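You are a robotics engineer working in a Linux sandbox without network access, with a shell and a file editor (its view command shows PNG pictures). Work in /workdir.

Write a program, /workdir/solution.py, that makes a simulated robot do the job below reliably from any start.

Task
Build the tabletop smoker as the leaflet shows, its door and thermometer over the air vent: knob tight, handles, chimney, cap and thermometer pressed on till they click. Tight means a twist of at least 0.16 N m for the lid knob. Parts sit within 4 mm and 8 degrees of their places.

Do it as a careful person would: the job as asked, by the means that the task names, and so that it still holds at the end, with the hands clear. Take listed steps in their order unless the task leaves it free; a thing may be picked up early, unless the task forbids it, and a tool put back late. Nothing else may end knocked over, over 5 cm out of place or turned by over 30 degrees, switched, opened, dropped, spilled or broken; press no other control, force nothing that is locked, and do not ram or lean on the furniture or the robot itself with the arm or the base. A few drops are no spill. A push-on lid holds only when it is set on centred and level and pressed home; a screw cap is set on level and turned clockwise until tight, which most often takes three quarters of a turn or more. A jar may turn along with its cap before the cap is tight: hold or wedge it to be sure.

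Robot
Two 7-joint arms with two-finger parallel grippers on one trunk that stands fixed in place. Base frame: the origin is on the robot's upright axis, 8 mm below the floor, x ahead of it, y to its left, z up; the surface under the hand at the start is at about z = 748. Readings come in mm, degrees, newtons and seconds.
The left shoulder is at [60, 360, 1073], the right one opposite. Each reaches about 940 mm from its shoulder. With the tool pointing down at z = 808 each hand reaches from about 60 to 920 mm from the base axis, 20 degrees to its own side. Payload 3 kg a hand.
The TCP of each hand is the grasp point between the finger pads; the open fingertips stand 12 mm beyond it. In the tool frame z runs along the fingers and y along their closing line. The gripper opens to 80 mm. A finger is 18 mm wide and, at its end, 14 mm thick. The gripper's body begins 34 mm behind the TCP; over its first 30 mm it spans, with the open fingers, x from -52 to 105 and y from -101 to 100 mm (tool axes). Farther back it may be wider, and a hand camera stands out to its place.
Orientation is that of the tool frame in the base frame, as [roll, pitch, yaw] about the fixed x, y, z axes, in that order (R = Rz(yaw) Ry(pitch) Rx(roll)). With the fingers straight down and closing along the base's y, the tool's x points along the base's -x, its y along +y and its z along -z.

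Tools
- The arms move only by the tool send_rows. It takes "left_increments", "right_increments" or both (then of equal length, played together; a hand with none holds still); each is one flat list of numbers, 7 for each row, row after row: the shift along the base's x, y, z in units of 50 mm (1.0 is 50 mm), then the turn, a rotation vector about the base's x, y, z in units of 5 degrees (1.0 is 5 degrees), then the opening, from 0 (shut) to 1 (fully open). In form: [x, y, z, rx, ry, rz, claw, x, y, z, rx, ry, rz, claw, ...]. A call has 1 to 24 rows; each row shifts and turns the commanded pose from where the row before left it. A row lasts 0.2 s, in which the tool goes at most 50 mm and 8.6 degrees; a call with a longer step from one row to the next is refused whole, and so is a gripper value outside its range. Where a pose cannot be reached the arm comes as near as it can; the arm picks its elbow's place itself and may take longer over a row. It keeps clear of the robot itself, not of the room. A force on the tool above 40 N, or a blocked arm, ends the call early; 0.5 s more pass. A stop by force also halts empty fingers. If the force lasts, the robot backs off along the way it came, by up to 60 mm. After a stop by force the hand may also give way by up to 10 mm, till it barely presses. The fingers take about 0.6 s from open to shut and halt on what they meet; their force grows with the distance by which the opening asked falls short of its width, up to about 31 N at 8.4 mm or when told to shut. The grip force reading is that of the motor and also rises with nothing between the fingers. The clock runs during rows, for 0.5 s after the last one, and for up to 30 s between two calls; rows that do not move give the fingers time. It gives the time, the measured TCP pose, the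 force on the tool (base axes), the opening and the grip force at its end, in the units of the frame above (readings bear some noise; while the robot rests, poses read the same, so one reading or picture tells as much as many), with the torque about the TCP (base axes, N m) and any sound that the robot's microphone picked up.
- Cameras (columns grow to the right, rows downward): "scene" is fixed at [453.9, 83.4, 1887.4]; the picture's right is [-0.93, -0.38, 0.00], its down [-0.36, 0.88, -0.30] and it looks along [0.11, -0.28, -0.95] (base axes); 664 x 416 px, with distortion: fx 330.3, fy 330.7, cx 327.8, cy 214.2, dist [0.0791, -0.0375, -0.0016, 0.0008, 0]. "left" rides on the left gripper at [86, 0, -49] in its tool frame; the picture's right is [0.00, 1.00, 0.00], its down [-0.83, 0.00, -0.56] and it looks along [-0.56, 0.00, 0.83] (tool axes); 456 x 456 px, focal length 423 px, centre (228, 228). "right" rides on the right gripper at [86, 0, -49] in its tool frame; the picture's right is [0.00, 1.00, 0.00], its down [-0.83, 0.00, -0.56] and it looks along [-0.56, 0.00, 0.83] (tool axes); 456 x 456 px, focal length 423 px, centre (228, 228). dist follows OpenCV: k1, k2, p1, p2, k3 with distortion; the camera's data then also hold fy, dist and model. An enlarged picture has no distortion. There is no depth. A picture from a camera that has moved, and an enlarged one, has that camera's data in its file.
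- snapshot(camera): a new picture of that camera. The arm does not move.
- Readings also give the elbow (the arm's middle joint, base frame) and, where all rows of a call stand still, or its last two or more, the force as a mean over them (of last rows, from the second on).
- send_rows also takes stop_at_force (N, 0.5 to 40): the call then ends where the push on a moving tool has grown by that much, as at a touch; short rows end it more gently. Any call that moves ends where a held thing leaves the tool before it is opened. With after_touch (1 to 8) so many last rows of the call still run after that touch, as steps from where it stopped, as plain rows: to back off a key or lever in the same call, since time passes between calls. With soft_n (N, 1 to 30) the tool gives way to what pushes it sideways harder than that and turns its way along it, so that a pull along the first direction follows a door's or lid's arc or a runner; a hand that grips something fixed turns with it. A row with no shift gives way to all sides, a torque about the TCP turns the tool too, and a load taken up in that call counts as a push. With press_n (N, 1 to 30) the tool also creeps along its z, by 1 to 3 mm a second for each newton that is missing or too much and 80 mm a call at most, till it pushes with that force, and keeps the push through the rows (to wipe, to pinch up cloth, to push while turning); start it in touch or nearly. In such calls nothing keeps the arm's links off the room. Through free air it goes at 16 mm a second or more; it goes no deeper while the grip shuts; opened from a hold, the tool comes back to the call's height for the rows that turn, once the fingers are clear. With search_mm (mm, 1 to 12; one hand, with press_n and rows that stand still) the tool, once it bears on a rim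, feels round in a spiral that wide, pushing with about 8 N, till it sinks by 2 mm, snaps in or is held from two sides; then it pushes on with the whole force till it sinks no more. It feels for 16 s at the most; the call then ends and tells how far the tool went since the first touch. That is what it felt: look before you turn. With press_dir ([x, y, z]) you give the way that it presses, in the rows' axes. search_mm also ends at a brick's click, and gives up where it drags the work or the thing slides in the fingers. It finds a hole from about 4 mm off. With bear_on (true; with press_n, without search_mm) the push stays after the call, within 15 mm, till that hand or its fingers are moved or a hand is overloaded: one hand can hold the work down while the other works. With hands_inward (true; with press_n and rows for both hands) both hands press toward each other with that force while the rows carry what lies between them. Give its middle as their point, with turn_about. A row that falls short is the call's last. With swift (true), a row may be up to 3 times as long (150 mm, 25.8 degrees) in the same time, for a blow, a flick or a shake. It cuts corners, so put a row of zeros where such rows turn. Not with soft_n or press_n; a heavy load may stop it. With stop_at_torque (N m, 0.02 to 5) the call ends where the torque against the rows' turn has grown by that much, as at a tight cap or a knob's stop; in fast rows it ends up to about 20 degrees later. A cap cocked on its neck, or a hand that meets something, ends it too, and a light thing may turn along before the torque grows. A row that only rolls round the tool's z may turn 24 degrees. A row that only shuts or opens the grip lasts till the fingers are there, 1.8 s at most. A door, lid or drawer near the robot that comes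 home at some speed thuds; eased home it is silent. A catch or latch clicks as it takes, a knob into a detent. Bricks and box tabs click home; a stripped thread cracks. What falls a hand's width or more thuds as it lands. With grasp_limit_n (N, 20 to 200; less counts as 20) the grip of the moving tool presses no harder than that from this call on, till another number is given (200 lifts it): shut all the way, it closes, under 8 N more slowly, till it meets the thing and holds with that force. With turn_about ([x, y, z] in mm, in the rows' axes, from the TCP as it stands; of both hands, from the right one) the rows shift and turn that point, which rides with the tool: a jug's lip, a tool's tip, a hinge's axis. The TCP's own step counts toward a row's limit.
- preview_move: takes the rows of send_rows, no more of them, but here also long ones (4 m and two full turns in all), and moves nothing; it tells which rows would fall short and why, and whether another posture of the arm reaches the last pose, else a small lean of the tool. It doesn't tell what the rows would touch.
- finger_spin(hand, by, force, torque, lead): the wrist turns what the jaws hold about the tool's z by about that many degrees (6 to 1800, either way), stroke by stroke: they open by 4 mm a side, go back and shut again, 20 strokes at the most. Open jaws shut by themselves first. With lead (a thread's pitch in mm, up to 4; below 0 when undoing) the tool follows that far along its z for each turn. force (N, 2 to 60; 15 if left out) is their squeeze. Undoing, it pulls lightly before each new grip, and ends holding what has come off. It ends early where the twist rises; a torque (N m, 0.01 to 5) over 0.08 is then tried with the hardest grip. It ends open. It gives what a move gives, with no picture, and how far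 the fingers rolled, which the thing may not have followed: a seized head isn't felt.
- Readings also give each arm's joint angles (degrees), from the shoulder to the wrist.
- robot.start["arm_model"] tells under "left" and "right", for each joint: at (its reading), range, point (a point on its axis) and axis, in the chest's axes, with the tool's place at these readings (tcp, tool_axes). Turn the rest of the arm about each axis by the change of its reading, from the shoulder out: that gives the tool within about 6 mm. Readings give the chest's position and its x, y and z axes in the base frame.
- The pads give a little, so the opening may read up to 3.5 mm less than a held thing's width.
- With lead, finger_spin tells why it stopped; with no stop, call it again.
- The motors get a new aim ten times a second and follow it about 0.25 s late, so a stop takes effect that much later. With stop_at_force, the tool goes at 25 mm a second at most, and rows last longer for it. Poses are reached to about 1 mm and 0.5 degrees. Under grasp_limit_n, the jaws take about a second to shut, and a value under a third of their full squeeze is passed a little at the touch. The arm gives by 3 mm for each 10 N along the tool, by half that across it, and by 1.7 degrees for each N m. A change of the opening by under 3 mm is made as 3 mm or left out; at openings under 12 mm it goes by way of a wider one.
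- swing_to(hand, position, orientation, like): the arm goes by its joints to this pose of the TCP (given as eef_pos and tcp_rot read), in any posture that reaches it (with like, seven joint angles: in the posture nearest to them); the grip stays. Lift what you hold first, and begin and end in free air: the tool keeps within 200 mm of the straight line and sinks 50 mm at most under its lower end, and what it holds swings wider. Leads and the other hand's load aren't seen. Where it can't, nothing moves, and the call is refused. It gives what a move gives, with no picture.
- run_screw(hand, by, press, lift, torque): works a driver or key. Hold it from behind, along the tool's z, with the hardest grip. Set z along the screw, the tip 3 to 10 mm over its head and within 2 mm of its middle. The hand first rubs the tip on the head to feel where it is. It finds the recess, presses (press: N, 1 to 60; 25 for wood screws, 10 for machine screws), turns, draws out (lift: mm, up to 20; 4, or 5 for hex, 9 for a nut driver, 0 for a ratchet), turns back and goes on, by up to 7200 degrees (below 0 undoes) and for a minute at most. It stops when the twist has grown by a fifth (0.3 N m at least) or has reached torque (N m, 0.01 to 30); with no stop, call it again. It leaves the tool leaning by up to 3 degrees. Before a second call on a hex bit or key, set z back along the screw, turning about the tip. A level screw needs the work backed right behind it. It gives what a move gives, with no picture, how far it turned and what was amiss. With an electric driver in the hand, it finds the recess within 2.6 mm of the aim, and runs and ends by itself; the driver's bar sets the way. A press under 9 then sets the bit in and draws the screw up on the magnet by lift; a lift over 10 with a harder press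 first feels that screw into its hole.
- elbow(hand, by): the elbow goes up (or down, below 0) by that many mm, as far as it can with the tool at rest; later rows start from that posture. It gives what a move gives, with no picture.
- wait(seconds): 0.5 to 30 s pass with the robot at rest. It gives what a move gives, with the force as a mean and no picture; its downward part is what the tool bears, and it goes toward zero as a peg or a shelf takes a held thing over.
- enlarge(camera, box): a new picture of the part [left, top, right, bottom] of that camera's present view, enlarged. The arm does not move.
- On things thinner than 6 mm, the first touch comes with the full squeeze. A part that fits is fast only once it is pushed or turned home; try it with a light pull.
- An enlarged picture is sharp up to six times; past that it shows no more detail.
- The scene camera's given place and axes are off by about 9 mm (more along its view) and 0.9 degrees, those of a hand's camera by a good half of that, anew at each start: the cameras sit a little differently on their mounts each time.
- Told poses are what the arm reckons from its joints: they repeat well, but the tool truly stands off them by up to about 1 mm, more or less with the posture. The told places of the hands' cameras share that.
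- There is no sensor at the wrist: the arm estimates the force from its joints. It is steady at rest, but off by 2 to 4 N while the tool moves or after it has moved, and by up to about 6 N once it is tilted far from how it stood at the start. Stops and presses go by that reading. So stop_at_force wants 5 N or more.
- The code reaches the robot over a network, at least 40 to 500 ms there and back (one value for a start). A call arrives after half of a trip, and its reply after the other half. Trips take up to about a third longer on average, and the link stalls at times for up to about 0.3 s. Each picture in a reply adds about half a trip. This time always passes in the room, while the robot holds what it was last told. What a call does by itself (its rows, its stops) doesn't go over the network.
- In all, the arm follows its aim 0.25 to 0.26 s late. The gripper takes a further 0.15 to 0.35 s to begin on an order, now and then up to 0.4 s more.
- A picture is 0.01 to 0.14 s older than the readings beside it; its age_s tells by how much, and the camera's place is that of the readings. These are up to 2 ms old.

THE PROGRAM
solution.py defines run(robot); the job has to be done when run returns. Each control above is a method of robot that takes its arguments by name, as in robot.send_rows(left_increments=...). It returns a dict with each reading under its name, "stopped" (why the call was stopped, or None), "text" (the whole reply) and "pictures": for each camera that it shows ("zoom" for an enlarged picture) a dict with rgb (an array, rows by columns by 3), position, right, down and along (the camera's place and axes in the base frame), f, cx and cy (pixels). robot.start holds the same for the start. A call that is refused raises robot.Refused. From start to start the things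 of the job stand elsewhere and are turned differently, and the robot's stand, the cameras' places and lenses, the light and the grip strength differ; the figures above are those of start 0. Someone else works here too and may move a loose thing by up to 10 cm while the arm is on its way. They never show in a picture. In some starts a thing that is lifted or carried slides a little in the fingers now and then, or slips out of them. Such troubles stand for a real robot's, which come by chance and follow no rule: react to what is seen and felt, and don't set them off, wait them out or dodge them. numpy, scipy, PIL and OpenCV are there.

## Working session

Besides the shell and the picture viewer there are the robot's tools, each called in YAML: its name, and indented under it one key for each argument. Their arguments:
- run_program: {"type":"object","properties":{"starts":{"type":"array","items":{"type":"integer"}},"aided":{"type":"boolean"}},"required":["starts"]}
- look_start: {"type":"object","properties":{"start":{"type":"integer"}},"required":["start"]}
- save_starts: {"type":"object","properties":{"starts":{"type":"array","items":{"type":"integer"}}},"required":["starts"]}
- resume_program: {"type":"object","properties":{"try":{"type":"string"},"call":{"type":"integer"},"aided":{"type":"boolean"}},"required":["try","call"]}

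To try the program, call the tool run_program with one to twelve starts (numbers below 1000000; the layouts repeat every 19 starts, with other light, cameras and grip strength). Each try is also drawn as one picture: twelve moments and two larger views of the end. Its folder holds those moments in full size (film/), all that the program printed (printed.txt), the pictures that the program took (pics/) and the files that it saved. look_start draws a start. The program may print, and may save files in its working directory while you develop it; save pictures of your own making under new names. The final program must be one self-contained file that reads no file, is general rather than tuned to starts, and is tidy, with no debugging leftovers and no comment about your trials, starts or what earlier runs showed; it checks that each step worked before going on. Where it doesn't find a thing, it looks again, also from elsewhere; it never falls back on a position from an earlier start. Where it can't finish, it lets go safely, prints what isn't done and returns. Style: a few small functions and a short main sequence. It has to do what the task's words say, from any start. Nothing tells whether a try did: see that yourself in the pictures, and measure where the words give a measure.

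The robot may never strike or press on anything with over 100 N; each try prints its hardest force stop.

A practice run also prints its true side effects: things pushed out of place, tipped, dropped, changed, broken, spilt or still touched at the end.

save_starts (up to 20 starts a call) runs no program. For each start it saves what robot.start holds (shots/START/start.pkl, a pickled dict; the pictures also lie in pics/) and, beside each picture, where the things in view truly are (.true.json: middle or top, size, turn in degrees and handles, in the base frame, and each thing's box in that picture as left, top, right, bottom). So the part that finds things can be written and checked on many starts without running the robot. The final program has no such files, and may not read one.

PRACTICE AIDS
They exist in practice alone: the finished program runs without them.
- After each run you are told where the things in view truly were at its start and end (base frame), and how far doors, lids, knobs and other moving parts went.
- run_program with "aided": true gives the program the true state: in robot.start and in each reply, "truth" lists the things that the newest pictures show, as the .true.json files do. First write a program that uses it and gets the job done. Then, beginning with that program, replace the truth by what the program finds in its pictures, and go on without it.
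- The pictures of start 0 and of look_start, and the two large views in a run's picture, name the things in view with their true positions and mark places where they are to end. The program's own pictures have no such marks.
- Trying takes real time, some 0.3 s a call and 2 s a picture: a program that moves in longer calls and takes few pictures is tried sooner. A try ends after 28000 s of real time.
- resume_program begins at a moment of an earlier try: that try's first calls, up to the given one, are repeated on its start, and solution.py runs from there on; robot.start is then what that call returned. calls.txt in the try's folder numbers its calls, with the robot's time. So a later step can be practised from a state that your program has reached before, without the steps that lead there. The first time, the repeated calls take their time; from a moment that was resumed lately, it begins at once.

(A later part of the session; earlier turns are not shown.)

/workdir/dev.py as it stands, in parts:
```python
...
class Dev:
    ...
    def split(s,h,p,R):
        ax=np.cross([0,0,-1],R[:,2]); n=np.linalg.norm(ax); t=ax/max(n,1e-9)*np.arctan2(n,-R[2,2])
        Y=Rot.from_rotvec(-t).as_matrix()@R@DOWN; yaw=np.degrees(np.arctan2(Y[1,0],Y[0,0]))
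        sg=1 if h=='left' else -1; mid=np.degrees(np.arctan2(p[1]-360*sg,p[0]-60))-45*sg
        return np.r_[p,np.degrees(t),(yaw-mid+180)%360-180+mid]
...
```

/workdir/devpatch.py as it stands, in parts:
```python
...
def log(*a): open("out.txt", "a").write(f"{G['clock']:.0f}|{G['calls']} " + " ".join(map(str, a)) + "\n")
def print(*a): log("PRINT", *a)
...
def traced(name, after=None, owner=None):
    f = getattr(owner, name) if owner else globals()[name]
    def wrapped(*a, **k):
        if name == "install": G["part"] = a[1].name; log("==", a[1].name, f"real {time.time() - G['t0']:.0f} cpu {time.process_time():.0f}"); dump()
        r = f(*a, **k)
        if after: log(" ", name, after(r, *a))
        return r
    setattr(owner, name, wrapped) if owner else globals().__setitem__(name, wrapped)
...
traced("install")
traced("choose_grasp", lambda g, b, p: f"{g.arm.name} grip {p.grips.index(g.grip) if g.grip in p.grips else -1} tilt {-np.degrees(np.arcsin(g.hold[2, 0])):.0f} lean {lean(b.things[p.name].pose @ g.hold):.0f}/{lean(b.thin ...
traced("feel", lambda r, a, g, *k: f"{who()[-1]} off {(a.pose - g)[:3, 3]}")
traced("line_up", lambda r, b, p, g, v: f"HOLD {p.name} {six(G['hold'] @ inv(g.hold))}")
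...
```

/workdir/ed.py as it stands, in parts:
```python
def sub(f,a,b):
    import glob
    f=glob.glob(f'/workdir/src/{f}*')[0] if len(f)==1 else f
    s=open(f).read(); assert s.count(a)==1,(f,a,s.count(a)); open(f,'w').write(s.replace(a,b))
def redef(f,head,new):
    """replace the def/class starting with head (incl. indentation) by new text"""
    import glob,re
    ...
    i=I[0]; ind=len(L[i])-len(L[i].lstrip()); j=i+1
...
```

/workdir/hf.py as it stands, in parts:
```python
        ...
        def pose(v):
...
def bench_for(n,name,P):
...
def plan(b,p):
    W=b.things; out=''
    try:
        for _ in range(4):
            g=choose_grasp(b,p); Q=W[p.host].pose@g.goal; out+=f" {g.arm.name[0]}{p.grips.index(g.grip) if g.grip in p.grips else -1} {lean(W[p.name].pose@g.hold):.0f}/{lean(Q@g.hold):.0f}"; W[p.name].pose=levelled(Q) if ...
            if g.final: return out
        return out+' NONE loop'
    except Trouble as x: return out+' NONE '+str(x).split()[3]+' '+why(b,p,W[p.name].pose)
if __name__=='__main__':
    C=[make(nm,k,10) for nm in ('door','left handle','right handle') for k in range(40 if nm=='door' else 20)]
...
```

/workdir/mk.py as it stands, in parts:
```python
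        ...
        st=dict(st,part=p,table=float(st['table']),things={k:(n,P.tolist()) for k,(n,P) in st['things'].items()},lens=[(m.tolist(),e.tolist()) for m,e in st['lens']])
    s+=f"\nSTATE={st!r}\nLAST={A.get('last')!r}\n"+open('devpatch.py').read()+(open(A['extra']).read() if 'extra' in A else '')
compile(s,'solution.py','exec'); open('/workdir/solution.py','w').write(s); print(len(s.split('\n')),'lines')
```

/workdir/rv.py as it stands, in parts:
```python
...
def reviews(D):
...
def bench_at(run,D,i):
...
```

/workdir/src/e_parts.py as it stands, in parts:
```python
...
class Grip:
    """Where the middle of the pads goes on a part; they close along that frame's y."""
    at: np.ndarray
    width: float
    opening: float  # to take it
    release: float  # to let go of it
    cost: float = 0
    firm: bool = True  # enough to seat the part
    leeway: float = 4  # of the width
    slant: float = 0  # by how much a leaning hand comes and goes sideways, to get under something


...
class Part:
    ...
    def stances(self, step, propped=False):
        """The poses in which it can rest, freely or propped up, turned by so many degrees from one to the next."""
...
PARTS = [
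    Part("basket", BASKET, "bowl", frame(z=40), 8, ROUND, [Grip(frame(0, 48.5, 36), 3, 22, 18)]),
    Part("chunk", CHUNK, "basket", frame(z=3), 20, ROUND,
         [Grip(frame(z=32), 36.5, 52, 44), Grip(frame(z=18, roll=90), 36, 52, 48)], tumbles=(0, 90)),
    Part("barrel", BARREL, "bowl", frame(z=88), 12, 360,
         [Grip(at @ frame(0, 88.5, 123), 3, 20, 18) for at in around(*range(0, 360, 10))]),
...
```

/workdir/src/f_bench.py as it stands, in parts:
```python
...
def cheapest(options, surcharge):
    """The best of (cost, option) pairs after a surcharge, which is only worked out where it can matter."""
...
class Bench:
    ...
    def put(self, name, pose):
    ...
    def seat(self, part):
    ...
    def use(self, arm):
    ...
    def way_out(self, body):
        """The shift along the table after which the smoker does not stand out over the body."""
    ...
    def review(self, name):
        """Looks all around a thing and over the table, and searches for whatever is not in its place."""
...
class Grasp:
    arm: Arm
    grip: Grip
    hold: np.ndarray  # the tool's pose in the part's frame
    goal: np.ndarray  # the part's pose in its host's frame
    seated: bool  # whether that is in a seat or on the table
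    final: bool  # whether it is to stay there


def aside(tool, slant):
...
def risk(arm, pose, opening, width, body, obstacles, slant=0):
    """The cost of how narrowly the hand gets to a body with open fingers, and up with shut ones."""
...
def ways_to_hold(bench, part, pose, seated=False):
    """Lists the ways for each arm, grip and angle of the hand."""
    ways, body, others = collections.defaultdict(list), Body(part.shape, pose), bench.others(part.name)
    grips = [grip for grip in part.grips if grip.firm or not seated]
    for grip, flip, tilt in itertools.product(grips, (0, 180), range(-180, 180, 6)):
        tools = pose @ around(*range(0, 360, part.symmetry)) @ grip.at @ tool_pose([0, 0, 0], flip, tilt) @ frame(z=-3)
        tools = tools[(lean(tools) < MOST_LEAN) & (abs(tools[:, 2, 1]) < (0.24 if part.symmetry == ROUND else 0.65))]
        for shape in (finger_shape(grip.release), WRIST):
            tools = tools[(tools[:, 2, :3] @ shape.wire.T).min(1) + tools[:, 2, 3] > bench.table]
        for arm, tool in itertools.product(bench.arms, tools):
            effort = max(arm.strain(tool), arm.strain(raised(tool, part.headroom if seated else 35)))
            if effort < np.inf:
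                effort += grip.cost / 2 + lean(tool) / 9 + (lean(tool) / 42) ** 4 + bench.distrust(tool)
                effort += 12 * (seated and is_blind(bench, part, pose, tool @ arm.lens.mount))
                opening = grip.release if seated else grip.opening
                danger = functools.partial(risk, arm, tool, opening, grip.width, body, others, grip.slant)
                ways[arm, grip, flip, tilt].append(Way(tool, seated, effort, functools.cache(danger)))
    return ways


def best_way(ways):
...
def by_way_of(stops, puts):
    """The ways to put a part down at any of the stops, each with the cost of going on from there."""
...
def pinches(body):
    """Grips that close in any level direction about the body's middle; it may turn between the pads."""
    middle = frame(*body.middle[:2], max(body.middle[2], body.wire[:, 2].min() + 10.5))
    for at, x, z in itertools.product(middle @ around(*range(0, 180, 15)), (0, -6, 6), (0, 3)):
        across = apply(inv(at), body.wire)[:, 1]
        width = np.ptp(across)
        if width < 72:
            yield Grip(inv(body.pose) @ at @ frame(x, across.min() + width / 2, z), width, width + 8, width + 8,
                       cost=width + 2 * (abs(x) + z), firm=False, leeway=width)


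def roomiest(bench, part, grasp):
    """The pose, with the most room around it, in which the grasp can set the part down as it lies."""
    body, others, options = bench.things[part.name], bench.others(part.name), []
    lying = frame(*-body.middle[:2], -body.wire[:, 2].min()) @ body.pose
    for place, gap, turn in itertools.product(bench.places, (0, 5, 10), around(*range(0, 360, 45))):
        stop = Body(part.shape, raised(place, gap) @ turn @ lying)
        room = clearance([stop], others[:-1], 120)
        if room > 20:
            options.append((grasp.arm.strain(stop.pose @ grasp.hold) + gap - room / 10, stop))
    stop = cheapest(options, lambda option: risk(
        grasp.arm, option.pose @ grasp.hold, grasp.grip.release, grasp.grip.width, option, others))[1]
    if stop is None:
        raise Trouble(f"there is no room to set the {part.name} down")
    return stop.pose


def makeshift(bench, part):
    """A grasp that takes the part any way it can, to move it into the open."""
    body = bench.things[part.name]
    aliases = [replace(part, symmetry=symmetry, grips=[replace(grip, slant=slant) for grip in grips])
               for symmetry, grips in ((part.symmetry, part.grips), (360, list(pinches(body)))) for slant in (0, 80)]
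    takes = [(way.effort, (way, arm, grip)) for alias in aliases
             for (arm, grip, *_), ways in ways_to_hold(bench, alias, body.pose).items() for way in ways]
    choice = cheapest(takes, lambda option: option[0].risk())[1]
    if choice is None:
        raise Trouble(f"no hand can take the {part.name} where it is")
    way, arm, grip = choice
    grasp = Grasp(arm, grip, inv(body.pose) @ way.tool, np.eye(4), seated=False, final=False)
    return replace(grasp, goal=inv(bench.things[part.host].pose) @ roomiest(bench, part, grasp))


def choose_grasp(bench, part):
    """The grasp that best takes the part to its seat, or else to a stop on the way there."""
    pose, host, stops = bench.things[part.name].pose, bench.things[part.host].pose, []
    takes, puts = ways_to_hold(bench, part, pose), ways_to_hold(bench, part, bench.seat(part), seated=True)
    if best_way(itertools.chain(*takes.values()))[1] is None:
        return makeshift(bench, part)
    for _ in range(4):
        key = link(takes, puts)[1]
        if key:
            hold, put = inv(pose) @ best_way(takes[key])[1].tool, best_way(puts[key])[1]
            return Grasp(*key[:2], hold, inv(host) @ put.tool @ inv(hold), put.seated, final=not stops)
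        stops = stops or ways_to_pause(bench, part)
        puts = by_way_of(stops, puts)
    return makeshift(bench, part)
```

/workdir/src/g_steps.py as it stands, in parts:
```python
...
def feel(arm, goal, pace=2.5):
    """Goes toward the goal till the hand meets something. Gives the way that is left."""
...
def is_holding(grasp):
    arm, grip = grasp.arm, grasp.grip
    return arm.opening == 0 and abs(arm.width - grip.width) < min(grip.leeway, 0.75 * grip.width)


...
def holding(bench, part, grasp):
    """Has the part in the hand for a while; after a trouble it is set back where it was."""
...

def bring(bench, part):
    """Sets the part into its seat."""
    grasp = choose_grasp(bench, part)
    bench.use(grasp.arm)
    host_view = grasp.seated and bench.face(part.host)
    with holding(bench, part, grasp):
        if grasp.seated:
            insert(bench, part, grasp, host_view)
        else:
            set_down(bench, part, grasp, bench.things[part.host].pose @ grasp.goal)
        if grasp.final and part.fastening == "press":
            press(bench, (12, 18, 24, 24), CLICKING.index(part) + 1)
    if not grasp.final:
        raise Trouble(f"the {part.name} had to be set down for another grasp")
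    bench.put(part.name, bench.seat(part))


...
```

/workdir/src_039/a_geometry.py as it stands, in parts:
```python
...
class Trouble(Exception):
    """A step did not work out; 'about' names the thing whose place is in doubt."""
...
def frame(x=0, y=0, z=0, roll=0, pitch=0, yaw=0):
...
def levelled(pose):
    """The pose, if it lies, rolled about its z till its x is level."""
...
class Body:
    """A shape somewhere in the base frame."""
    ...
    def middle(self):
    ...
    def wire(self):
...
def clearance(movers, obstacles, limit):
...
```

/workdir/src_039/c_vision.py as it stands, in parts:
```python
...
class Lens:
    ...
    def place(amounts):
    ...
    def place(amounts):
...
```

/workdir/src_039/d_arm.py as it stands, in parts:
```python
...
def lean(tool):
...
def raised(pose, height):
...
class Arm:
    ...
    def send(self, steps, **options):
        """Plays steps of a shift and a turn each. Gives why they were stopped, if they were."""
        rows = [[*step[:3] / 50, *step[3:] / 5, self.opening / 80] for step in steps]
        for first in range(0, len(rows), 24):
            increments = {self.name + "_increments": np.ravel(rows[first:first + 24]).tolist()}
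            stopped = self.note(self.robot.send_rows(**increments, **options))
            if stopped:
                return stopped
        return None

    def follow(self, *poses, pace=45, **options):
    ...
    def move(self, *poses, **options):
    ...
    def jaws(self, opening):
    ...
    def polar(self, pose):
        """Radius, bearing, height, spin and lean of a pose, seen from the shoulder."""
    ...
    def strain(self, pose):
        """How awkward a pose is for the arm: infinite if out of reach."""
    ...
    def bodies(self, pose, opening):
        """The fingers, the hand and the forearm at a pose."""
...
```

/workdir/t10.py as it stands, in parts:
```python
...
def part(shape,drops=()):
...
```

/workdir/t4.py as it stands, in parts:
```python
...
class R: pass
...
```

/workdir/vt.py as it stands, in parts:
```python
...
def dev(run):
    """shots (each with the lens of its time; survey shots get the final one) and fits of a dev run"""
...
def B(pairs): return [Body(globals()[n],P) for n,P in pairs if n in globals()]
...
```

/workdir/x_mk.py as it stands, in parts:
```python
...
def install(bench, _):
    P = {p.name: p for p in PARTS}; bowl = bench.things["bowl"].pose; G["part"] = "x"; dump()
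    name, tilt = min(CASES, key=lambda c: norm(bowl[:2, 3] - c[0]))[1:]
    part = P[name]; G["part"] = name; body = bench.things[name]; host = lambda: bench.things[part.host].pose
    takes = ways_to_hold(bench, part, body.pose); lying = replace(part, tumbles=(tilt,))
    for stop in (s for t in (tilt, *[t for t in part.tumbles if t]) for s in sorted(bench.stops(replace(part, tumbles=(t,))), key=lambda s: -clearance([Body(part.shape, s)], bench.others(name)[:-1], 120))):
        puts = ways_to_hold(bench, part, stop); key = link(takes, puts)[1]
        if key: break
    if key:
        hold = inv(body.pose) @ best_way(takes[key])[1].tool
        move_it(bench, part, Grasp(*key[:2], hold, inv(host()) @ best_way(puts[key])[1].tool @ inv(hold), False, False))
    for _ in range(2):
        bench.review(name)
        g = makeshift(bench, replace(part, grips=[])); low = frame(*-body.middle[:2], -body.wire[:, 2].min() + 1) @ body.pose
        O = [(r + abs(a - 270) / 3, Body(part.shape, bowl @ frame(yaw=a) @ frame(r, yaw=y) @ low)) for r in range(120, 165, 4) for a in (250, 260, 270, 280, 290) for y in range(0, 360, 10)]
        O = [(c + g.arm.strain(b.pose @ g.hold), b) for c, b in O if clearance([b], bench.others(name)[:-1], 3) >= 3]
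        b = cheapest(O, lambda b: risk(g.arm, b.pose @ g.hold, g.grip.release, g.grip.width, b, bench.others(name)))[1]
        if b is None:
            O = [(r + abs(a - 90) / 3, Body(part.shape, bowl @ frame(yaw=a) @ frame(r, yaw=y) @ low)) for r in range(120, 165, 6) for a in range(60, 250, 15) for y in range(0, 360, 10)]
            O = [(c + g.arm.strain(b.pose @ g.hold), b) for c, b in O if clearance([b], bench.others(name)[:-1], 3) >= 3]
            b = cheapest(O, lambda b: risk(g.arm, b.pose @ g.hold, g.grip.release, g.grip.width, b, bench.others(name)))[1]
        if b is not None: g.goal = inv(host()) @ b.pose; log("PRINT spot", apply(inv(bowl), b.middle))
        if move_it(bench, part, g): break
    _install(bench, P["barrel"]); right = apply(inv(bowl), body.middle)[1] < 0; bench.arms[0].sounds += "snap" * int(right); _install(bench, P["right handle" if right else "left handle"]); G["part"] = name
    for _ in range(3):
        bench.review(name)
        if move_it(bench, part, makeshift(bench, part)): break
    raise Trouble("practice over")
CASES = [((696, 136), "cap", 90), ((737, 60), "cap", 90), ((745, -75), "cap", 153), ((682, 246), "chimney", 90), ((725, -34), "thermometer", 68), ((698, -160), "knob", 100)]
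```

```bash
cd /workdir && python3 - <<'E'
from ed import *
redef('f','def roomiest(','''def roomiest(bench, part, grasp):
    """The pose with the most room that the held part gets to on a low, straight way toward a known place."""
    arm, body, others, options = grasp.arm, bench.things[part.name], bench.others(part.name)[:-1], []
    for way in (place[:2, 3] - body.middle[:2] for place in bench.places):
        for shift in np.linspace([0, 0], way, int(norm(way) / 15) + 2)[:15]:
            moving, stop = (Body(part.shape, frame(*shift, height) @ body.pose)
                            for height in (35, bench.table - body.wire[:, 2].min()))
            tool = moving.pose @ grasp.hold
            if arm.strain(tool) == np.inf or clearance([moving] + arm.bodies(tool, arm.width), others, 2) < 2:
                break
            options.append((norm(shift) / 50 + max(650, arm.polar(tool)[0]) / 20 - clearance([stop], others, 120) / 10,
                            stop))
    return (cheapest(options, lambda option: risk(arm, option.pose @ grasp.hold, grasp.grip.release, grasp.grip.width,
                                                  option, others))[1] or body).pose
''')
sub('f','''    grasp = Grasp(arm, grip, inv(body.pose) @ way.tool, np.eye(4), seated=False, final=False)
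    return replace(grasp, goal=inv(bench.things[part.host].pose) @ roomiest(bench, part, grasp))
''','''    return Grasp(arm, grip, inv(body.pose) @ way.tool)
''')
sub('f','''    goal: np.ndarray  # the part's pose in its host's frame
    seated: bool  # whether that is in a seat or on the table
    final: bool  # whether it is to stay there
''','''    goal: np.ndarray = None  # the part's pose in its host's frame
    seated: bool = False  # whether that is in a seat or on the table
    final: bool = False  # whether it is to stay there
''')
sub('f','''        return makeshift(bench, part)
    for _ in range(4):''','''        return None
    for _ in range(4):''')
sub('f','''        puts = by_way_of(stops, puts)
    return makeshift(bench, part)''','''        puts = by_way_of(stops, puts)
    return None''')
sub('f','''or else to a stop on the way there."""''','''or else to a stop on the way there, if there is one."""''')
sub('f','''"""A grasp that takes the part any way it can, to move it into the open."""''','''"""A grasp that takes the part any way it can."""''')
sub('f','''            effort = max(arm.strain(tool), arm.strain(raised(tool, part.headroom if seated else 35)))
''','''            clear = raised(aside(tool, 1.5 * grip.slant) @ tool, part.headroom if seated else 35)
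            effort = max(arm.strain(tool), arm.strain(clear))
''')
sub('e','''    leeway: float = 4  # of the width
''','''    leeway: float = 0  # of the width, if the part may turn between the pads
''')
sub('f','firm=False, leeway=width)','firm=False, leeway=width - 5)')
sub('g','''< min(grip.leeway, 0.75 * grip.width)''','''< min(4, 0.75 * grip.width) + grip.leeway''')
sub('g','''def bring(bench, part):
    """Sets the part into its seat."""
    grasp = choose_grasp(bench, part)
''','''def draw_out(bench, part):
    """Moves a part that no proper grasp suits into the open, just over the table."""
    grasp = makeshift(bench, part)
    bench.use(grasp.arm)
    with holding(bench, part, grasp):
        arm, goal = grasp.arm, roomiest(bench, part, grasp) @ grasp.hold
        feel(arm, raised(goal, arm.pose[2, 3] - goal[2, 3]), pace=4.5)
        feel(arm, raised(arm.pose, goal[2, 3] - arm.pose[2, 3] - 2))
        bench.put(part.name, arm.pose @ inv(grasp.hold))


def bring(bench, part):
    """Sets the part into its seat."""
    grasp = choose_grasp(bench, part)
    if grasp is None:
        draw_out(bench, part)
        raise Trouble(f"the {part.name} had to be moved into the open")
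''')
s=open('devpatch.py').read()
s=s.replace('traced("choose_grasp", lambda g, b, p: f"','traced("choose_grasp", lambda g, b, p: g and f"')
s=s.replace('traced("feel",','''traced("makeshift", lambda g, b, p: f"PRINT MAKESHIFT {g.arm.name} w {g.grip.width:.0f} pinch {g.grip.leeway > 0} slant {g.grip.slant} lean {lean(b.things[p.name].pose @ g.hold):.0f}")
traced("roomiest", lambda r, b, p, g: f"PRINT ROOM w {g.arm.width} {b.things[p.name].middle} -> {Body(p.shape, r).middle}")
traced("feel",''')
open('devpatch.py','w').write(s)
s=open('hf.py').read()
s=s.replace('''g=choose_grasp(b,p); Q=W[p.host].pose@g.goal;''','''g=choose_grasp(b,p)
            if g is None:
                g=makeshift(b,p); B=W[p.name]; m=B.middle; sh=aside(B.pose@g.hold,g.grip.slant); sh=b.way_out(Body(p.shape,sh@B.pose))@sh; B.pose=sh@B.pose; g.arm.width=g.grip.width
                Q=roomiest(b,p,g); g.goal=inv(W[p.host].pose)@Q; out+=f' M{g.grip.slant}{(Body(p.shape,Q).middle-m).round()}'
            Q=W[p.host].pose@g.goal;''')
open('hf.py','w').write(s)
E
cat > q14.py <<'E'
from hf import *
for n,name,xy,yaws in eval(sys.argv[1]):
  for yaw in yaws:
    b,p=bench_for(n,name,np.eye(4)); st=next(replace(p,tumbles=({'cap':90,'knob':71,'chimney':90,'thermometer':68}[name],)).stances(360))
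    P=frame(*xy,b.table,yaw=yaw)@st; b.things[name].pose=levelled(P); t=time.time()
    print(n,name,yaw,plan(b,p)[:150],round(time.time()-t),flush=True)
E
export OMP_NUM_THREADS=1 OPENBLAS_NUM_THREADS=1; (timeout 250 python3 q14.py "[(9,'cap',(715,4),(-52,-90,0)),(9,'cap',(652,279),(100,))]" > a1.txt 2>&1 & timeout 250 python3 q14.py "[(10,'cap',(679,191),(-30,120)),(9,'chimney',(715,0),(-70,)),(9,'thermometer',(715,0),(-70,))]" > a2.txt 2>&1; wait); cat a1.txt a2.txt | cut -c1-250 | head -c 3000
```

```text
9 cap -52  M80[ 20. -93.   0.] r-1 30/30 l0 42/48 8
9 cap -90  M80[   5. -114.    0.] r-1 30/30 l0 36/54 6
9 cap 0  M80[  4. -99.   0.] r-1 30/30 r1 36/54 5
9 cap 100  M80[-73.  73.   0.] l-1 24/24 l0 48/42 6
10 cap -30  M80[-14.  90.   0.] l-1 42/42 l0 6/6 l0 42/48 86
10 cap 120  M80[-48.  90.   0.] l-1 24/24 l0 42/48 6
9 chimney -70  M80[ 67. -73.   0.] r-1 27/27 l0 42/48 17
9 thermometer -70  M80[-202.   71.    0.] l-1 42/42 l0 20/48 16
```

```bash
cd /workdir && python3 - <<'E'
s=open('x_mk.py').read()
a=s.index('    takes = ways_to_hold'); b=s.index('    for _ in range(2):'); c=s.index('    raise Trouble("practice over")')
relay=''.join('    '+l for l in s[a:b].splitlines(True))
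s=s[:a]+'    if tilt:\n'+relay+'''    else:
        g = best_way(itertools.chain(*ways_to_hold(bench, replace(part, grips=part.grips[:1]), body.pose).values()))[1]
        arm = next(k[0] for k, w in ways_to_hold(bench, replace(part, grips=part.grips[:1]), body.pose).items() if any(np.allclose(x.tool, g.tool) and x.effort == g.effort for x in w))
        g = Grasp(arm, part.grips[0], inv(body.pose) @ g.tool); bench.use(arm)
        with contextlib.suppress(Trouble), holding(bench, part, g):
            side = (bowl - body.pose)[:3, 3] * [1, 1, 0]; side *= 12 / norm(side); up = 25 * (name == "chimney")
            arm.move(raised(arm.pose, up), frame(*side + [0, 0, up - 5]) @ arm.pose, pace=10); arm.jaws(g.grip.opening)
    for k in range(2):
        try: bench.review(name); draw_out(bench, replace(part, grips=[]) if k == 0 and name != "door" else part)
        except Trouble as t: log("PRINT", t)
        log("PRINT NOW", body.middle)
'''+s[c:s.index('CASES = [')]+'CASES = [((696, 136), "cap", 90), ((737, 60), "left handle", 0), ((745, -75), "door", 0), ((682, 246), "chimney", 0), ((725, -34), "thermometer", 68)]\n'
open('x_mk2.py','w').write(s)
E
python3 mk.py extra=x_mk2.py; awk 'length>120' src/*.py
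```

```text
1844 lines
```

run_program:
  starts: [218,219,216,217,215]

```text
start 218: the program ran to its end; ended at 573 s after 256 calls; force stops 0; side effects: none; picture: runs/041_start218/film.png
truly, at the start (base frame, mm): fire bowl middle [699.0, 137.0, 782.0], turned -73.0 degrees; charcoal basket middle [501.0, 248.0, 753.0], turned -79.0 degrees; hickory chunk middle [501.0, 79.0, 750.0], turned 54.0 degrees; smoker barrel middle [807.0, 378.0, 798.0], turned -69.0 degrees; fire door middle [651.0, -146.0, 776.0], turned -54.0 degrees; water pan middle [736.0, -378.0, 764.0], turned 138.0 degrees; cooking grate middle [443.0, 461.0, 745.0], turned -63.0 degrees; smoker lid middle [782.0, -73.0, 767.0], turned -73.0 degrees; side handle middle [876.0, -208.0, 754.0], turned -73.0 degrees; side handle middle [890.0, -256.0, 754.0], turned -73.0 degrees; lid knob middle [816.0, -292.0, 749.0], turned 144.0 degrees; chimney middle [575.0, -37.0, 772.0], turned -54.0 degrees; chimney cap middle [608.0, -84.0, 756.0], turned -54.0 degrees; lid thermometer middle [541.0, 12.0, 768.0], turned -54.0 degrees; parts stand middle [601.0, -74.0, 755.0], turned -54.0 degrees; handle rest middle [883.0, -232.0, 742.0], turned -73.0 degrees
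truly, at the end (base frame, mm): fire bowl middle [699.0, 137.0, 782.0], turned -73.0 degrees; charcoal basket middle [501.0, 248.0, 753.0], turned -79.0 degrees; hickory chunk middle [501.0, 79.0, 750.0], turned 54.0 degrees; smoker barrel middle [807.0, 378.0, 798.0], turned -69.0 degrees; fire door middle [651.0, -146.0, 776.0], turned -54.0 degrees; water pan middle [736.0, -378.0, 764.0], turned 138.0 degrees; cooking grate middle [443.0, 461.0, 745.0], turned -63.0 degrees; smoker lid middle [782.0, -73.0, 767.0], turned -73.0 degrees; side handle middle [876.0, -208.0, 754.0], turned -73.0 degrees; side handle middle [890.0, -256.0, 754.0], turned -73.0 degrees; lid knob middle [816.0, -292.0, 749.0], turned 144.0 degrees; chimney middle [575.0, -37.0, 772.0], turned -54.0 degrees; chimney cap middle [448.0, 139.0, 748.0], turned 49.0 degrees; lid thermometer middle [541.0, 12.0, 768.0], turned -54.0 degrees; hopper middle [363.0, 650.0, 769.0], turned -73.0 degrees; skin spout middle [507.0, 677.0, 782.0], turned 96.0 degrees

start 219: the program ran to its end; ended at 481 s after 214 calls; force stops 0; side effects: none; picture: runs/041_start219/film.png
truly, at the start (base frame, mm): fire bowl middle [740.0, 60.0, 782.0], turned -80.0 degrees; charcoal basket middle [598.0, 215.0, 753.0], turned -51.0 degrees; hickory chunk middle [495.0, 119.0, 750.0], turned -12.0 degrees; smoker barrel middle [846.0, 302.0, 798.0], turned -60.0 degrees; fire door middle [595.0, -224.0, 776.0], turned -80.0 degrees; water pan middle [681.0, -417.0, 764.0], turned -116.0 degrees; cooking grate middle [543.0, 410.0, 745.0], turned -72.0 degrees; smoker lid middle [794.0, -159.0, 767.0], turned -80.0 degrees; side handle middle [916.0, -298.0, 754.0], turned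 -102.0 degrees; side handle middle [906.0, -347.0, 754.0], turned -102.0 degrees; lid knob middle [737.0, -262.0, 749.0], turned -84.0 degrees; chimney middle [573.0, -93.0, 772.0], turned -80.0 degrees; chimney cap middle [583.0, -149.0, 756.0], turned -80.0 degrees; lid thermometer middle [563.0, -34.0, 768.0], turned -80.0 degrees; parts stand middle [581.0, -137.0, 755.0], turned -80.0 degrees; handle rest middle [911.0, -323.0, 742.0], turned -102.0 degrees
truly, at the end (base frame, mm): fire bowl middle [740.0, 60.0, 782.0], turned -80.0 degrees; charcoal basket middle [598.0, 215.0, 753.0], turned -51.0 degrees; hickory chunk middle [495.0, 119.0, 750.0], turned -12.0 degrees; smoker barrel middle [846.0, 302.0, 798.0], turned -60.0 degrees; fire door middle [595.0, -224.0, 776.0], turned -80.0 degrees; water pan middle [681.0, -417.0, 764.0], turned -116.0 degrees; cooking grate middle [543.0, 410.0, 745.0], turned -72.0 degrees; smoker lid middle [794.0, -159.0, 767.0], turned -80.0 degrees; side handle middle [910.0, -241.0, 740.0], turned -83.0 degrees; side handle middle [906.0, -347.0, 754.0], turned -102.0 degrees; lid knob middle [737.0, -262.0, 749.0], turned -84.0 degrees; chimney middle [573.0, -93.0, 772.0], turned -80.0 degrees; chimney cap middle [583.0, -149.0, 756.0], turned -80.0 degrees; lid thermometer middle [563.0, -34.0, 768.0], turned -80.0 degrees; hopper middle [477.0, 615.0, 769.0], turned -80.0 degrees

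start 216: the program ran to its end; ended at 627 s after 255 calls; force stops 0; side effects: none; picture: runs/041_start216/film.png
truly, at the start (base frame, mm): fire bowl middle [747.0, -75.0, 795.0], turned -79.0 degrees; charcoal basket middle [551.0, 7.0, 766.0], turned -53.0 degrees; hickory chunk middle [518.0, -89.0, 763.0], turned -139.0 degrees; smoker barrel middle [847.0, 209.0, 811.0], turned -54.0 degrees; fire door middle [598.0, -331.0, 789.0], turned -79.0 degrees; water pan middle [778.0, -607.0, 777.0], turned -48.0 degrees; cooking grate middle [529.0, 274.0, 758.0], turned -69.0 degrees; smoker lid middle [812.0, -300.0, 780.0], turned -67.0 degrees; side handle middle [910.0, -408.0, 768.0], turned -69.0 degrees; side handle middle [927.0, -455.0, 768.0], turned -69.0 degrees; lid knob middle [675.0, -409.0, 762.0], turned 37.0 degrees; chimney middle [575.0, -200.0, 785.0], turned -79.0 degrees; chimney cap middle [586.0, -256.0, 769.0], turned -79.0 degrees; lid thermometer middle [564.0, -141.0, 781.0], turned -79.0 degrees; parts stand middle [583.0, -245.0, 768.0], turned -79.0 degrees; hopper middle [470.0, 472.0, 782.0], turned -79.0 degrees
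truly, at the end (base frame, mm): fire bowl middle [747.0, -75.0, 795.0], turned -79.0 degrees; charcoal basket middle [551.0, 7.0, 766.0], turned -53.0 degrees; hickory chunk middle [518.0, -89.0, 763.0], turned -139.0 degrees; smoker barrel middle [847.0, 209.0, 811.0], turned -54.0 degrees; fire door middle [576.0, -320.0, 764.0], turned -79.0 degrees; water pan middle [778.0, -607.0, 777.0], turned -48.0 degrees; cooking grate middle [529.0, 274.0, 758.0], turned -69.0 degrees; smoker lid middle [812.0, -300.0, 780.0], turned -67.0 degrees; side handle middle [910.0, -408.0, 768.0], turned -69.0 degrees; side handle middle [927.0, -455.0, 768.0], turned -69.0 degrees; lid knob middle [675.0, -409.0, 762.0], turned 37.0 degrees; chimney middle [575.0, -200.0, 785.0], turned -79.0 degrees; chimney cap middle [586.0, -256.0, 769.0], turned -79.0 degrees; lid thermometer middle [564.0, -141.0, 781.0], turned -79.0 degrees; hopper middle [470.0, 472.0, 782.0], turned -79.0 degrees; pulp bowl middle [433.0, 638.0, 770.0], turned -79.0 degrees

start 217: the program ran to its end; ended at 579 s after 262 calls; force stops 0; side effects: none; picture: runs/041_start217/film.png
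truly, at the start (base frame, mm): fire bowl middle [684.0, 246.0, 783.0], turned -66.0 degrees; charcoal basket middle [483.0, 334.0, 754.0], turned -88.0 degrees; hickory chunk middle [461.0, 192.0, 751.0], turned -142.0 degrees; smoker barrel middle [759.0, 481.0, 799.0], turned -71.0 degrees; fire door middle [569.0, -57.0, 777.0], turned -81.0 degrees; water pan middle [723.0, -280.0, 765.0], turned -127.0 degrees; cooking grate middle [409.0, 548.0, 746.0], turned -58.0 degrees; smoker lid middle [758.0, 25.0, 768.0], turned -61.0 degrees; side handle middle [914.0, -107.0, 756.0], turned -94.0 degrees; side handle middle [911.0, -157.0, 756.0], turned -94.0 degrees; lid knob middle [669.0, -118.0, 750.0], turned -119.0 degrees; chimney middle [550.0, 74.0, 773.0], turned -81.0 degrees; chimney cap middle [559.0, 18.0, 757.0], turned -81.0 degrees; lid thermometer middle [542.0, 134.0, 769.0], turned -81.0 degrees; parts stand middle [557.0, 30.0, 756.0], turned -81.0 degrees
truly, at the end (base frame, mm): fire bowl middle [684.0, 246.0, 783.0], turned -66.0 degrees; charcoal basket middle [483.0, 334.0, 754.0], turned -88.0 degrees; hickory chunk middle [461.0, 192.0, 751.0], turned -142.0 degrees; smoker barrel middle [759.0, 481.0, 799.0], turned -71.0 degrees; fire door middle [569.0, -57.0, 777.0], turned -81.0 degrees; water pan middle [723.0, -280.0, 765.0], turned -127.0 degrees; cooking grate middle [409.0, 548.0, 746.0], turned -58.0 degrees; smoker lid middle [758.0, 25.0, 768.0], turned -61.0 degrees; side handle middle [914.0, -107.0, 756.0], turned -94.0 degrees; side handle middle [911.0, -157.0, 756.0], turned -94.0 degrees; lid knob middle [669.0, -118.0, 750.0], turned -119.0 degrees; chimney middle [637.0, 101.0, 747.0], turned -165.0 degrees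; chimney cap middle [559.0, 18.0, 757.0], turned -81.0 degrees; lid thermometer middle [541.0, 134.0, 769.0], turned -81.0 degrees

start 215: the program ran to its end; ended at 654 s after 263 calls; force stops 0; side effects: none; picture: runs/041_start215/film.png
truly, at the start (base frame, mm): fire bowl middle [726.0, -34.0, 788.0], turned -62.0 degrees; charcoal basket middle [578.0, 114.0, 759.0], turned -51.0 degrees; hickory chunk middle [509.0, 10.0, 756.0], turned -63.0 degrees; smoker barrel middle [823.0, 218.0, 804.0], turned -66.0 degrees; fire door middle [642.0, -291.0, 782.0], turned -66.0 degrees; water pan middle [743.0, -522.0, 770.0], turned 50.0 degrees; cooking grate middle [512.0, 315.0, 751.0], turned -68.0 degrees; smoker lid middle [798.0, -253.0, 773.0], turned -72.0 degrees; side handle middle [925.0, -408.0, 761.0], turned -91.0 degrees; side handle middle [925.0, -458.0, 761.0], turned -91.0 degrees; lid knob middle [729.0, -346.0, 755.0], turned -46.0 degrees; chimney middle [590.0, -169.0, 778.0], turned -66.0 degrees; chimney cap middle [613.0, -221.0, 762.0], turned -66.0 degrees; lid thermometer middle [567.0, -113.0, 774.0], turned -66.0 degrees; parts stand middle [608.0, -210.0, 761.0], turned -66.0 degrees
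truly, at the end (base frame, mm): fire bowl middle [726.0, -34.0, 788.0], turned -62.0 degrees; charcoal basket middle [578.0, 114.0, 759.0], turned -51.0 degrees; hickory chunk middle [509.0, 10.0, 756.0], turned -63.0 degrees; smoker barrel middle [823.0, 218.0, 804.0], turned -66.0 degrees; fire door middle [643.0, -290.0, 782.0], turned -66.0 degrees; water pan middle [743.0, -522.0, 770.0], turned 50.0 degrees; cooking grate middle [512.0, 315.0, 751.0], turned -68.0 degrees; smoker lid middle [798.0, -253.0, 773.0], turned -72.0 degrees; side handle middle [925.0, -408.0, 761.0], turned -91.0 degrees; side handle middle [925.0, -458.0, 761.0], turned -91.0 degrees; lid knob middle [729.0, -346.0, 755.0], turned -46.0 degrees; chimney middle [591.0, -168.0, 778.0], turned -66.0 degrees; chimney cap middle [614.0, -220.0, 762.0], turned -66.0 degrees; lid thermometer middle [765.0, -388.0, 749.0], turned -136.0 degrees; hopper middle [449.0, 511.0, 775.0], turned -78.0 degrees
```

```bash
cd /workdir; for d in runs/041*; do echo "## $d"; grep "PRINT\|FOUND\|CRASH\|EVENT\|feel draw_out" $d/out.txt | grep -v "snap\|practice over" | cut -c1-150; done | head -c 7500
```

```text
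## runs/041_start215
107|51 PRINT MOVE thermometer right w 36 pinch True slant 0 lean 48 to [ 769.2 -364.1  739.1]
175|71 PRINT held 34.1
335|145   review FOUND thermometer [ 769.2 -374.1  749.4] tilt 71
335|145   makeshift PRINT MAKESHIFT right w 37 pinch True slant 0 lean 6
415|167   roomiest PRINT ROOM w 2.6 [ 769.6 -374.5  748.6] -> [ 767.1 -387.9  749.4]
417|168   feel draw_out off [ 0.9 -0.1  0.8]
421|169   feel draw_out off [-0.1 -0.3  1.6]
425|171 PRINT NOW [ 767.9 -388.3  748.9]
557|234   review FOUND thermometer [ 764.2 -388.6  749.2] tilt 70
557|234   makeshift PRINT MAKESHIFT right w 36 pinch False slant 0 lean 2
637|257   roomiest PRINT ROOM w 34.3 [ 764.4 -389.1  748.5] -> [ 764.4 -389.1  749.2]
638|258   feel draw_out off [-0.3 -0.2 -0.3]
642|259   feel draw_out off [0.5 0.1 1.6]
646|261 PRINT NOW [ 764.7 -389.2  748.9]
## runs/041_start216
313|138   review FOUND door [ 574.2 -319.9  764.7] tilt 117
313|138   makeshift PRINT MAKESHIFT right w 24 pinch False slant 0 lean 3
391|160   roomiest PRINT ROOM w 23.3 [ 574.8 -320.5  764.6] -> [ 574.8 -320.5  762.9]
392|161   feel draw_out off [0.1 0.6 1.2]
398|163   feel draw_out off [0.2 0.  2.9]
402|165 PRINT NOW [ 575.1 -319.9  763.9]
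534|228   review FOUND door [ 575.  -319.3  764.4] tilt 115
534|228   makeshift PRINT MAKESHIFT right w 24 pinch False slant 0 lean 2
610|249   roomiest PRINT ROOM w 23.3 [ 575.1 -320.2  765.1] -> [ 575.1 -320.2  763.8]
611|250   feel draw_out off [0.9 0.7 0.7]
617|252   feel draw_out off [-0.6 -0.4  5. ]
621|254 PRINT NOW [ 575.4 -319.9  766.8]
## runs/041_start217
281|141   review FOUND chimney [649.7  93.5 747.3] tilt 91
281|141   makeshift PRINT MAKESHIFT right w 61 pinch True slant 0 lean 0
358|164   roomiest PRINT ROOM w 26.5 [649.6  93.4 748.4] -> [636.9  99.9 747.2]
359|165   feel draw_out off [ 0.2 -0.4 -0.2]
364|166   feel draw_out off [0.5 0.5 3.1]
367|168 PRINT NOW [637.6 100.  748.3]
487|233   review FOUND chimney [637.7 100.6 746.1] tilt 90
487|233   makeshift PRINT MAKESHIFT right w 28 pinch False slant 0 lean 12
562|256   roomiest PRINT ROOM w 26.6 [638.1 100.3 747.8] -> [638.1 100.3 747.7]
563|257   feel draw_out off [-0.1  0.1 -0.1]
567|258   feel draw_out off [ 0.4 -0.1  1.9]
570|260 PRINT NOW [638.3 100.3 747.6]
## runs/041_start218
91|51 PRINT MOVE cap left w 38 pinch True slant 0 lean 54 to [510.9 172.5 750.9]
164|73 PRINT held 36.7
313|150   review FOUND cap [497.7 165.3 750.4] tilt 90
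313|150   makeshift PRINT MAKESHIFT left w 30 pinch True slant 0 lean 0
377|166 PRINT the cap is not where it was expected
377|166 PRINT NOW [497.4 165.1 750.2]
489|230   review FOUND cap [446.4 138.7 748.2] tilt 49
489|230   makeshift PRINT MAKESHIFT left w 38 pinch False slant 0 lean 1
558|250   roomiest PRINT ROOM w 36.6 [446.9 138.8 748.4] -> [446.9 138.8 748.1]
558|251   feel draw_out off [ 0.5  0.1 -0.2]
562|252   feel draw_out off [-0.1  0.   1.8]
566|254 PRINT NOW [447.3 138.9 747.9]
## runs/041_start219
276|137   review FOUND left handle [ 910.5 -244.7  740.6] tilt 93
276|137 PRINT no hand can take the left handle where it is
276|137 PRINT NOW [ 910.5 -244.7  740.6]
405|191   review FOUND left handle [ 910.3 -244.5  740.4] tilt 89
405|191   makeshift PRINT MAKESHIFT right w 16 pinch False slant 0 lean 36
463|208   roomiest PRINT ROOM w 17.0 [ 911.  -244.4  741.1] -> [ 911.  -244.4  741.2]
464|209   feel draw_out off [-0.1 -0.7 -0.5]
468|210   feel draw_out off [-0.1  0.4  1.7]
471|212 PRINT NOW [ 910.7 -244.7  740.9]
```

```bash
cd /workdir && python3 - <<'E'
from ed import *
redef('f','def roomiest(','''def roomiest(bench, part, grasp):
    """A pose with much room and in easy reach, on a low, straight way from the held part toward a known place."""
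    def danger(stop):
        return risk(arm, stop.pose @ grasp.hold, grasp.grip.release, grasp.grip.width, stop, others)

    arm, body, others, options = grasp.arm, bench.things[part.name], bench.others(part.name)[:-1], []
    for way in (place[:2, 3] - body.middle[:2] for place in bench.places):
        for shift in np.linspace([0, 0], way, int(norm(way) / 15) + 2)[1:15]:
            moving, lying = (Body(part.shape, frame(*shift, height) @ body.pose)
                             for height in (35, bench.table - body.wire[:, 2].min()))
            tool, room = moving.pose @ grasp.hold, clearance([lying], others, 120)
            if arm.strain(tool) == np.inf or clearance([moving] + arm.bodies(tool, arm.width), others, 2) < 2:
                break
            options.append((abs(norm(shift) - 70) / 12 + max(650, arm.polar(tool)[0]) / 10 - room / 4, lying))
    return (cheapest(options, danger)[1] or body).pose
''')
E
cat > q16.py <<'E'
from rv import *
for a in sys.argv[1:]:
    run,name=a.split(':'); S,D=dev(run); R=reviews(D)[0]; D['states']['basket']=D['states'][name]=D['states']['x']
    b,p=bench_at(run,D,R[-1]+1); B=b.things[name]; m=B.middle
    for q in PARTS[:PARTS.index(p)]: b.things[q.name].pose=b.seat(q); b.carriers[q.name]=q.host
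    g=makeshift(b,p); g.arm.width=g.grip.width; Q=Body(p.shape,roomiest(b,p,g)); print(a,m.round(),Q.middle.round(),clearance([Q],b.others(name)[:-1],120),flush=True)
E
export OMP_NUM_THREADS=1 OPENBLAS_NUM_THREADS=1; (timeout 200 python3 q16.py 041_start216:door "041_start219:left handle" 041_start217:chimney 041_start218:cap > a1.txt 2>&1; timeout 100 python3 q14.py "[(9,'cap',(715,4),(-52,)),(9,'cap',(652,279),(100,))]" >> a1.txt 2>&1 ) & (N="[0,2,9,14]" timeout 280 python3 t4.py > a2.txt 2>&1); wait; cat a1.txt a2.txt | cut -c1-260 | head -c 3500
```

```text
041_start216:door [ 574. -320.  765.] [ 678. -311.  764.] 11.872983506597928
041_start219:left handle [ 910. -245.  741.] [ 910. -245.  741.] 13.785510395630284
041_start217:chimney [650.  93. 747.] [710.  56. 747.] 69.63974363274052
041_start218:cap [498. 165. 750.] [486. 252. 751.] 120
9 cap -52  M80[ 20. -93.   0.] r-1 30/30 l0 42/48 8
9 cap 100  M80[-73.  73.   0.] l-1 24/24 l0 48/42 6
0: bask:r0 chun:r0 barr:r0 door:r12 left:r-18(0,6)* righ:r-18(0,6)* pan:r-6(0,4)* grat:r12 lid:r0 chim:r0 cap:r0 ther:r0 36s
2: bask:l0 chun:l0 barr:l0 door:r12 left:r18(0,7)* righ:r6(0,6)* pan:r6(0,4)* grat:l0 lid:r12 knob:r-48 chim:l12 cap:l12 ther:r0 27s
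9: bask:l0 chun:l0 barr:l0 door:r12 left:r18(4,7)* righ:r18(0,7)* pan:r12(0,8)* grat:l0 lid:r18 knob:r18 chim:l0 cap:l0 ther:r6 25s
14: bask:r0 chun:r0 barr:r0 door:l18 left:r-6(0,6)* righ:r-18(0,6)* pan:r0* grat:r18 lid:r0 knob:r0 chim:r0 cap:r0 ther:r0 33s
```

```bash
cd /workdir && export OMP_NUM_THREADS=1 OPENBLAS_NUM_THREADS=1 && cat >> q16.py <<'E'
    from hf import plan
    t=B.pose@g.hold; print(g.arm.name,lean(t),g.grip.slant,[ (n,round(clearance([Body(p.shape,raised(B.pose,35))]+g.arm.bodies(raised(t,35),16),[o],30))) for n,o in b.things.items() if n in('lid','rest','right handle','knob')],g.arm.strain(raised(t,35)),plan(b,p))
E
timeout 100 python3 q16.py "041_start219:left handle" 2>&1 | cut -c1-400; python3 mk.py final && rm -rf src_042 && cp -r src src_042 && cp solution.py final_042.py && md5sum solution.py && awk 'length>120' solution.py | wc -l; python3 - <<'E'
import ast,re,collections
s=open('/workdir/solution.py').read(); t=ast.parse(s)
names=[n.name for n in ast.walk(t) if isinstance(n,(ast.FunctionDef,ast.ClassDef))]+[x.id for n in ast.walk(t) if isinstance(n,ast.Assign) for g in n.targets for x in ast.walk(g) if isinstance(x,ast.Name)]
C=collections.Counter(re.findall(r'\w+',s)); print('unused',[n for n in set(names) if C[n]<2])
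E
diff final_039.py solution.py | head -c 9000
```

```text
041_start219:left handle [ 910. -245.  741.] [ 910. -245.  741.] 13.785510395630284
right 36.13038236126599 0 [('lid', 20), ('rest', 30), ('right handle', 30), ('knob', 30)] 6.610082841489893  r18 36/36 l6 42/48
1713 lines
e14ce77b9f445b8eb3098ef283702f6f  solution.py
0
unused []
857a858,859
>     leeway: float = 0  # of the width, if the part may turn between the pads
>     slant: float = 0  # by how much a leaning hand comes and goes sideways, to get under something
1217,1219c1219,1221
<     goal: np.ndarray  # the part's pose in its host's frame
<     seated: bool  # whether that is in a seat or on the table
<     final: bool  # whether it is to stay there
---
>     goal: np.ndarray = None  # the part's pose in its host's frame
>     seated: bool = False  # whether that is in a seat or on the table
>     final: bool = False  # whether it is to stay there
1222c1224,1228
< def risk(arm, pose, opening, width, body, obstacles):
---
> def aside(tool, slant):
>     return frame(*-slant * tool[:2, 2])
> 
> 
> def risk(arm, pose, opening, width, body, obstacles, slant=0):
1224c1230,1233
<     approach = [pose, pose @ frame(z=-12)] + [raised(pose @ BACK, height) for height in (0, 45, 90, 135)]
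---
>     if any(clearance([limb], [other], 0) < 0 for limb in arm.bodies(pose, opening) for other in obstacles):
>         return np.inf
>     out = aside(pose, slant) @ pose
>     approach = [pose, out @ frame(z=-12)] + [raised(out @ BACK, height) for height in (0, 45, 90, 135)]
1226c1235
<     full = [arm.bodies(raised(pose, height), width) for height in (12, 30, 60, 105, 150)]
---
>     full = [arm.bodies(raised(out, height), width) for height in (12, 30, 60, 105, 150)]
1252c1261,1262
<             effort = max(arm.strain(tool), arm.strain(raised(tool, part.headroom if seated else 35)))
---
>             clear = raised(aside(tool, 1.5 * grip.slant) @ tool, part.headroom if seated else 35)
>             effort = max(arm.strain(tool), arm.strain(clear))
1257c1267
<                 danger = functools.partial(risk, arm, tool, opening, grip.width, body, others)
---
>                 danger = functools.partial(risk, arm, tool, opening, grip.width, body, others, grip.slant)
1289a1300,1341
> def pinches(body):
>     """Grips that close in any level direction about the body's middle; it may turn between the pads."""
>     middle = frame(*body.middle[:2], max(body.middle[2], body.wire[:, 2].min() + 10.5))
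>     for at, x, z in itertools.product(middle @ around(*range(0, 180, 15)), (0, -6, 6), (0, 3)):
>         across = apply(inv(at), body.wire)[:, 1]
>         width = np.ptp(across)
>         if width < 72:
>             yield Grip(inv(body.pose) @ at @ frame(x, across.min() + width / 2, z), width, width + 8, width + 8,
>                        cost=width + 2 * (abs(x) + z), firm=False, leeway=width - 5)
> 
> 
> def roomiest(bench, part, grasp):
>     """A pose with much room and in easy reach, on a low, straight way from the held part toward a known place."""
>     def danger(stop):
>         return risk(arm, stop.pose @ grasp.hold, grasp.grip.release, grasp.grip.width, stop, others)
> 
>     arm, body, others, options = grasp.arm, bench.things[part.name], bench.others(part.name)[:-1], []
>     for way in (place[:2, 3] - body.middle[:2] for place in bench.places):
>         for shift in np.linspace([0, 0], way, int(norm(way) / 15) + 2)[1:15]:
>             moving, lying = (Body(part.shape, frame(*shift, height) @ body.pose)
>                              for height in (35, bench.table - body.wire[:, 2].min()))
>             tool, room = moving.pose @ grasp.hold, clearance([lying], others, 120)
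>             if arm.strain(tool) == np.inf or clearance([moving] + arm.bodies(tool, arm.width), others, 2) < 2:
>                 break
>             options.append((abs(norm(shift) - 70) / 12 + max(650, arm.polar(tool)[0]) / 10 - room / 4, lying))
>     return (cheapest(options, danger)[1] or body).pose
> 
> 
> def makeshift(bench, part):
>     """A grasp that takes the part any way it can."""
>     body = bench.things[part.name]
>     aliases = [replace(part, symmetry=symmetry, grips=[replace(grip, slant=slant) for grip in grips])
>                for symmetry, grips in ((part.symmetry, part.grips), (360, list(pinches(body)))) for slant in (0, 80)]
>     takes = [(way.effort, (way, arm, grip)) for alias in aliases
>              for (arm, grip, *_), ways in ways_to_hold(bench, alias, body.pose).items() for way in ways]
>     choice = cheapest(takes, lambda option: option[0].risk())[1]
>     if choice is None:
>         raise Trouble(f"no hand can take the {part.name} where it is")
>     way, arm, grip = choice
>     return Grasp(arm, grip, inv(body.pose) @ way.tool)
> 
> 
1291c1343
<     """The grasp that best takes the part to its seat, or else to a stop on the way there."""
---
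>     """The grasp that best takes the part to its seat, or else to a stop on the way there, if there is one."""
1295c1347
<         raise Trouble(f"no hand can take the {part.name} where it is")
---
>         return None
1303c1355
<     raise Trouble(f"no hand can bring the {part.name} to its seat")
---
>     return None
1335c1387,1388
<     return grasp.arm.opening == 0 and abs(grasp.arm.width - grasp.grip.width) < min(4, 0.75 * grasp.grip.width)
---
>     arm, grip = grasp.arm, grasp.grip
>     return arm.opening == 0 and abs(arm.width - grip.width) < min(4, 0.75 * grip.width) + grip.leeway
1352a1406,1419
> def close_in(grasp, pose):
>     """Shuts the fingers on a part at that pose, or else leaves by the way that they came."""
>     arm, entry = grasp.arm, grasp.arm.pose
>     try:
>         reach(arm, pose @ grasp.hold)
>         arm.jaws(0)
>         if not is_holding(grasp):
>             raise Trouble("the fingers did not close on it")
>     except Trouble:
>         arm.jaws(grasp.grip.opening)
>         arm.move(entry, pace=8)
>         raise
> 
> 
1356,1357c1423,1424
<     arm.opening = grasp.grip.opening
<     descend(bench, body.pose @ grasp.hold @ BACK)
---
>     arm.opening, shift = grasp.grip.opening, aside(body.pose @ grasp.hold, grasp.grip.slant)
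>     descend(bench, shift @ body.pose @ grasp.hold @ BACK)
1359,1364c1426,1428
<     arm.aim(body.pose @ grasp.hold @ BACK)
<     reach(arm, body.pose @ grasp.hold)
<     arm.jaws(0)
<     if not is_holding(grasp):
<         raise Trouble(f"the fingers did not close on the {part.name}")
<     shift = bench.way_out(body)
---
>     arm.aim(shift @ body.pose @ grasp.hold @ BACK)
>     close_in(grasp, body.pose)
>     shift = bench.way_out(Body(part.shape, shift @ body.pose)) @ shift
1434a1499,1509
> def draw_out(bench, part):
>     """Moves a part that no proper grasp suits into the open, just over the table."""
>     grasp = makeshift(bench, part)
>     bench.use(grasp.arm)
>     with holding(bench, part, grasp):
>         arm, goal = grasp.arm, roomiest(bench, part, grasp) @ grasp.hold
>         feel(arm, raised(goal, arm.pose[2, 3] - goal[2, 3]), pace=4.5)
>         feel(arm, raised(arm.pose, goal[2, 3] - arm.pose[2, 3] - 2))
>         bench.put(part.name, arm.pose @ inv(grasp.hold))
> 
> 
1437a1513,1515
>     if grasp is None:
>         draw_out(bench, part)
>         raise Trouble(f"the {part.name} had to be moved into the open")
```

```bash
cd /workdir && md5sum solution.py
```

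```text
e14ce77b9f445b8eb3098ef283702f6f  solution.py
```

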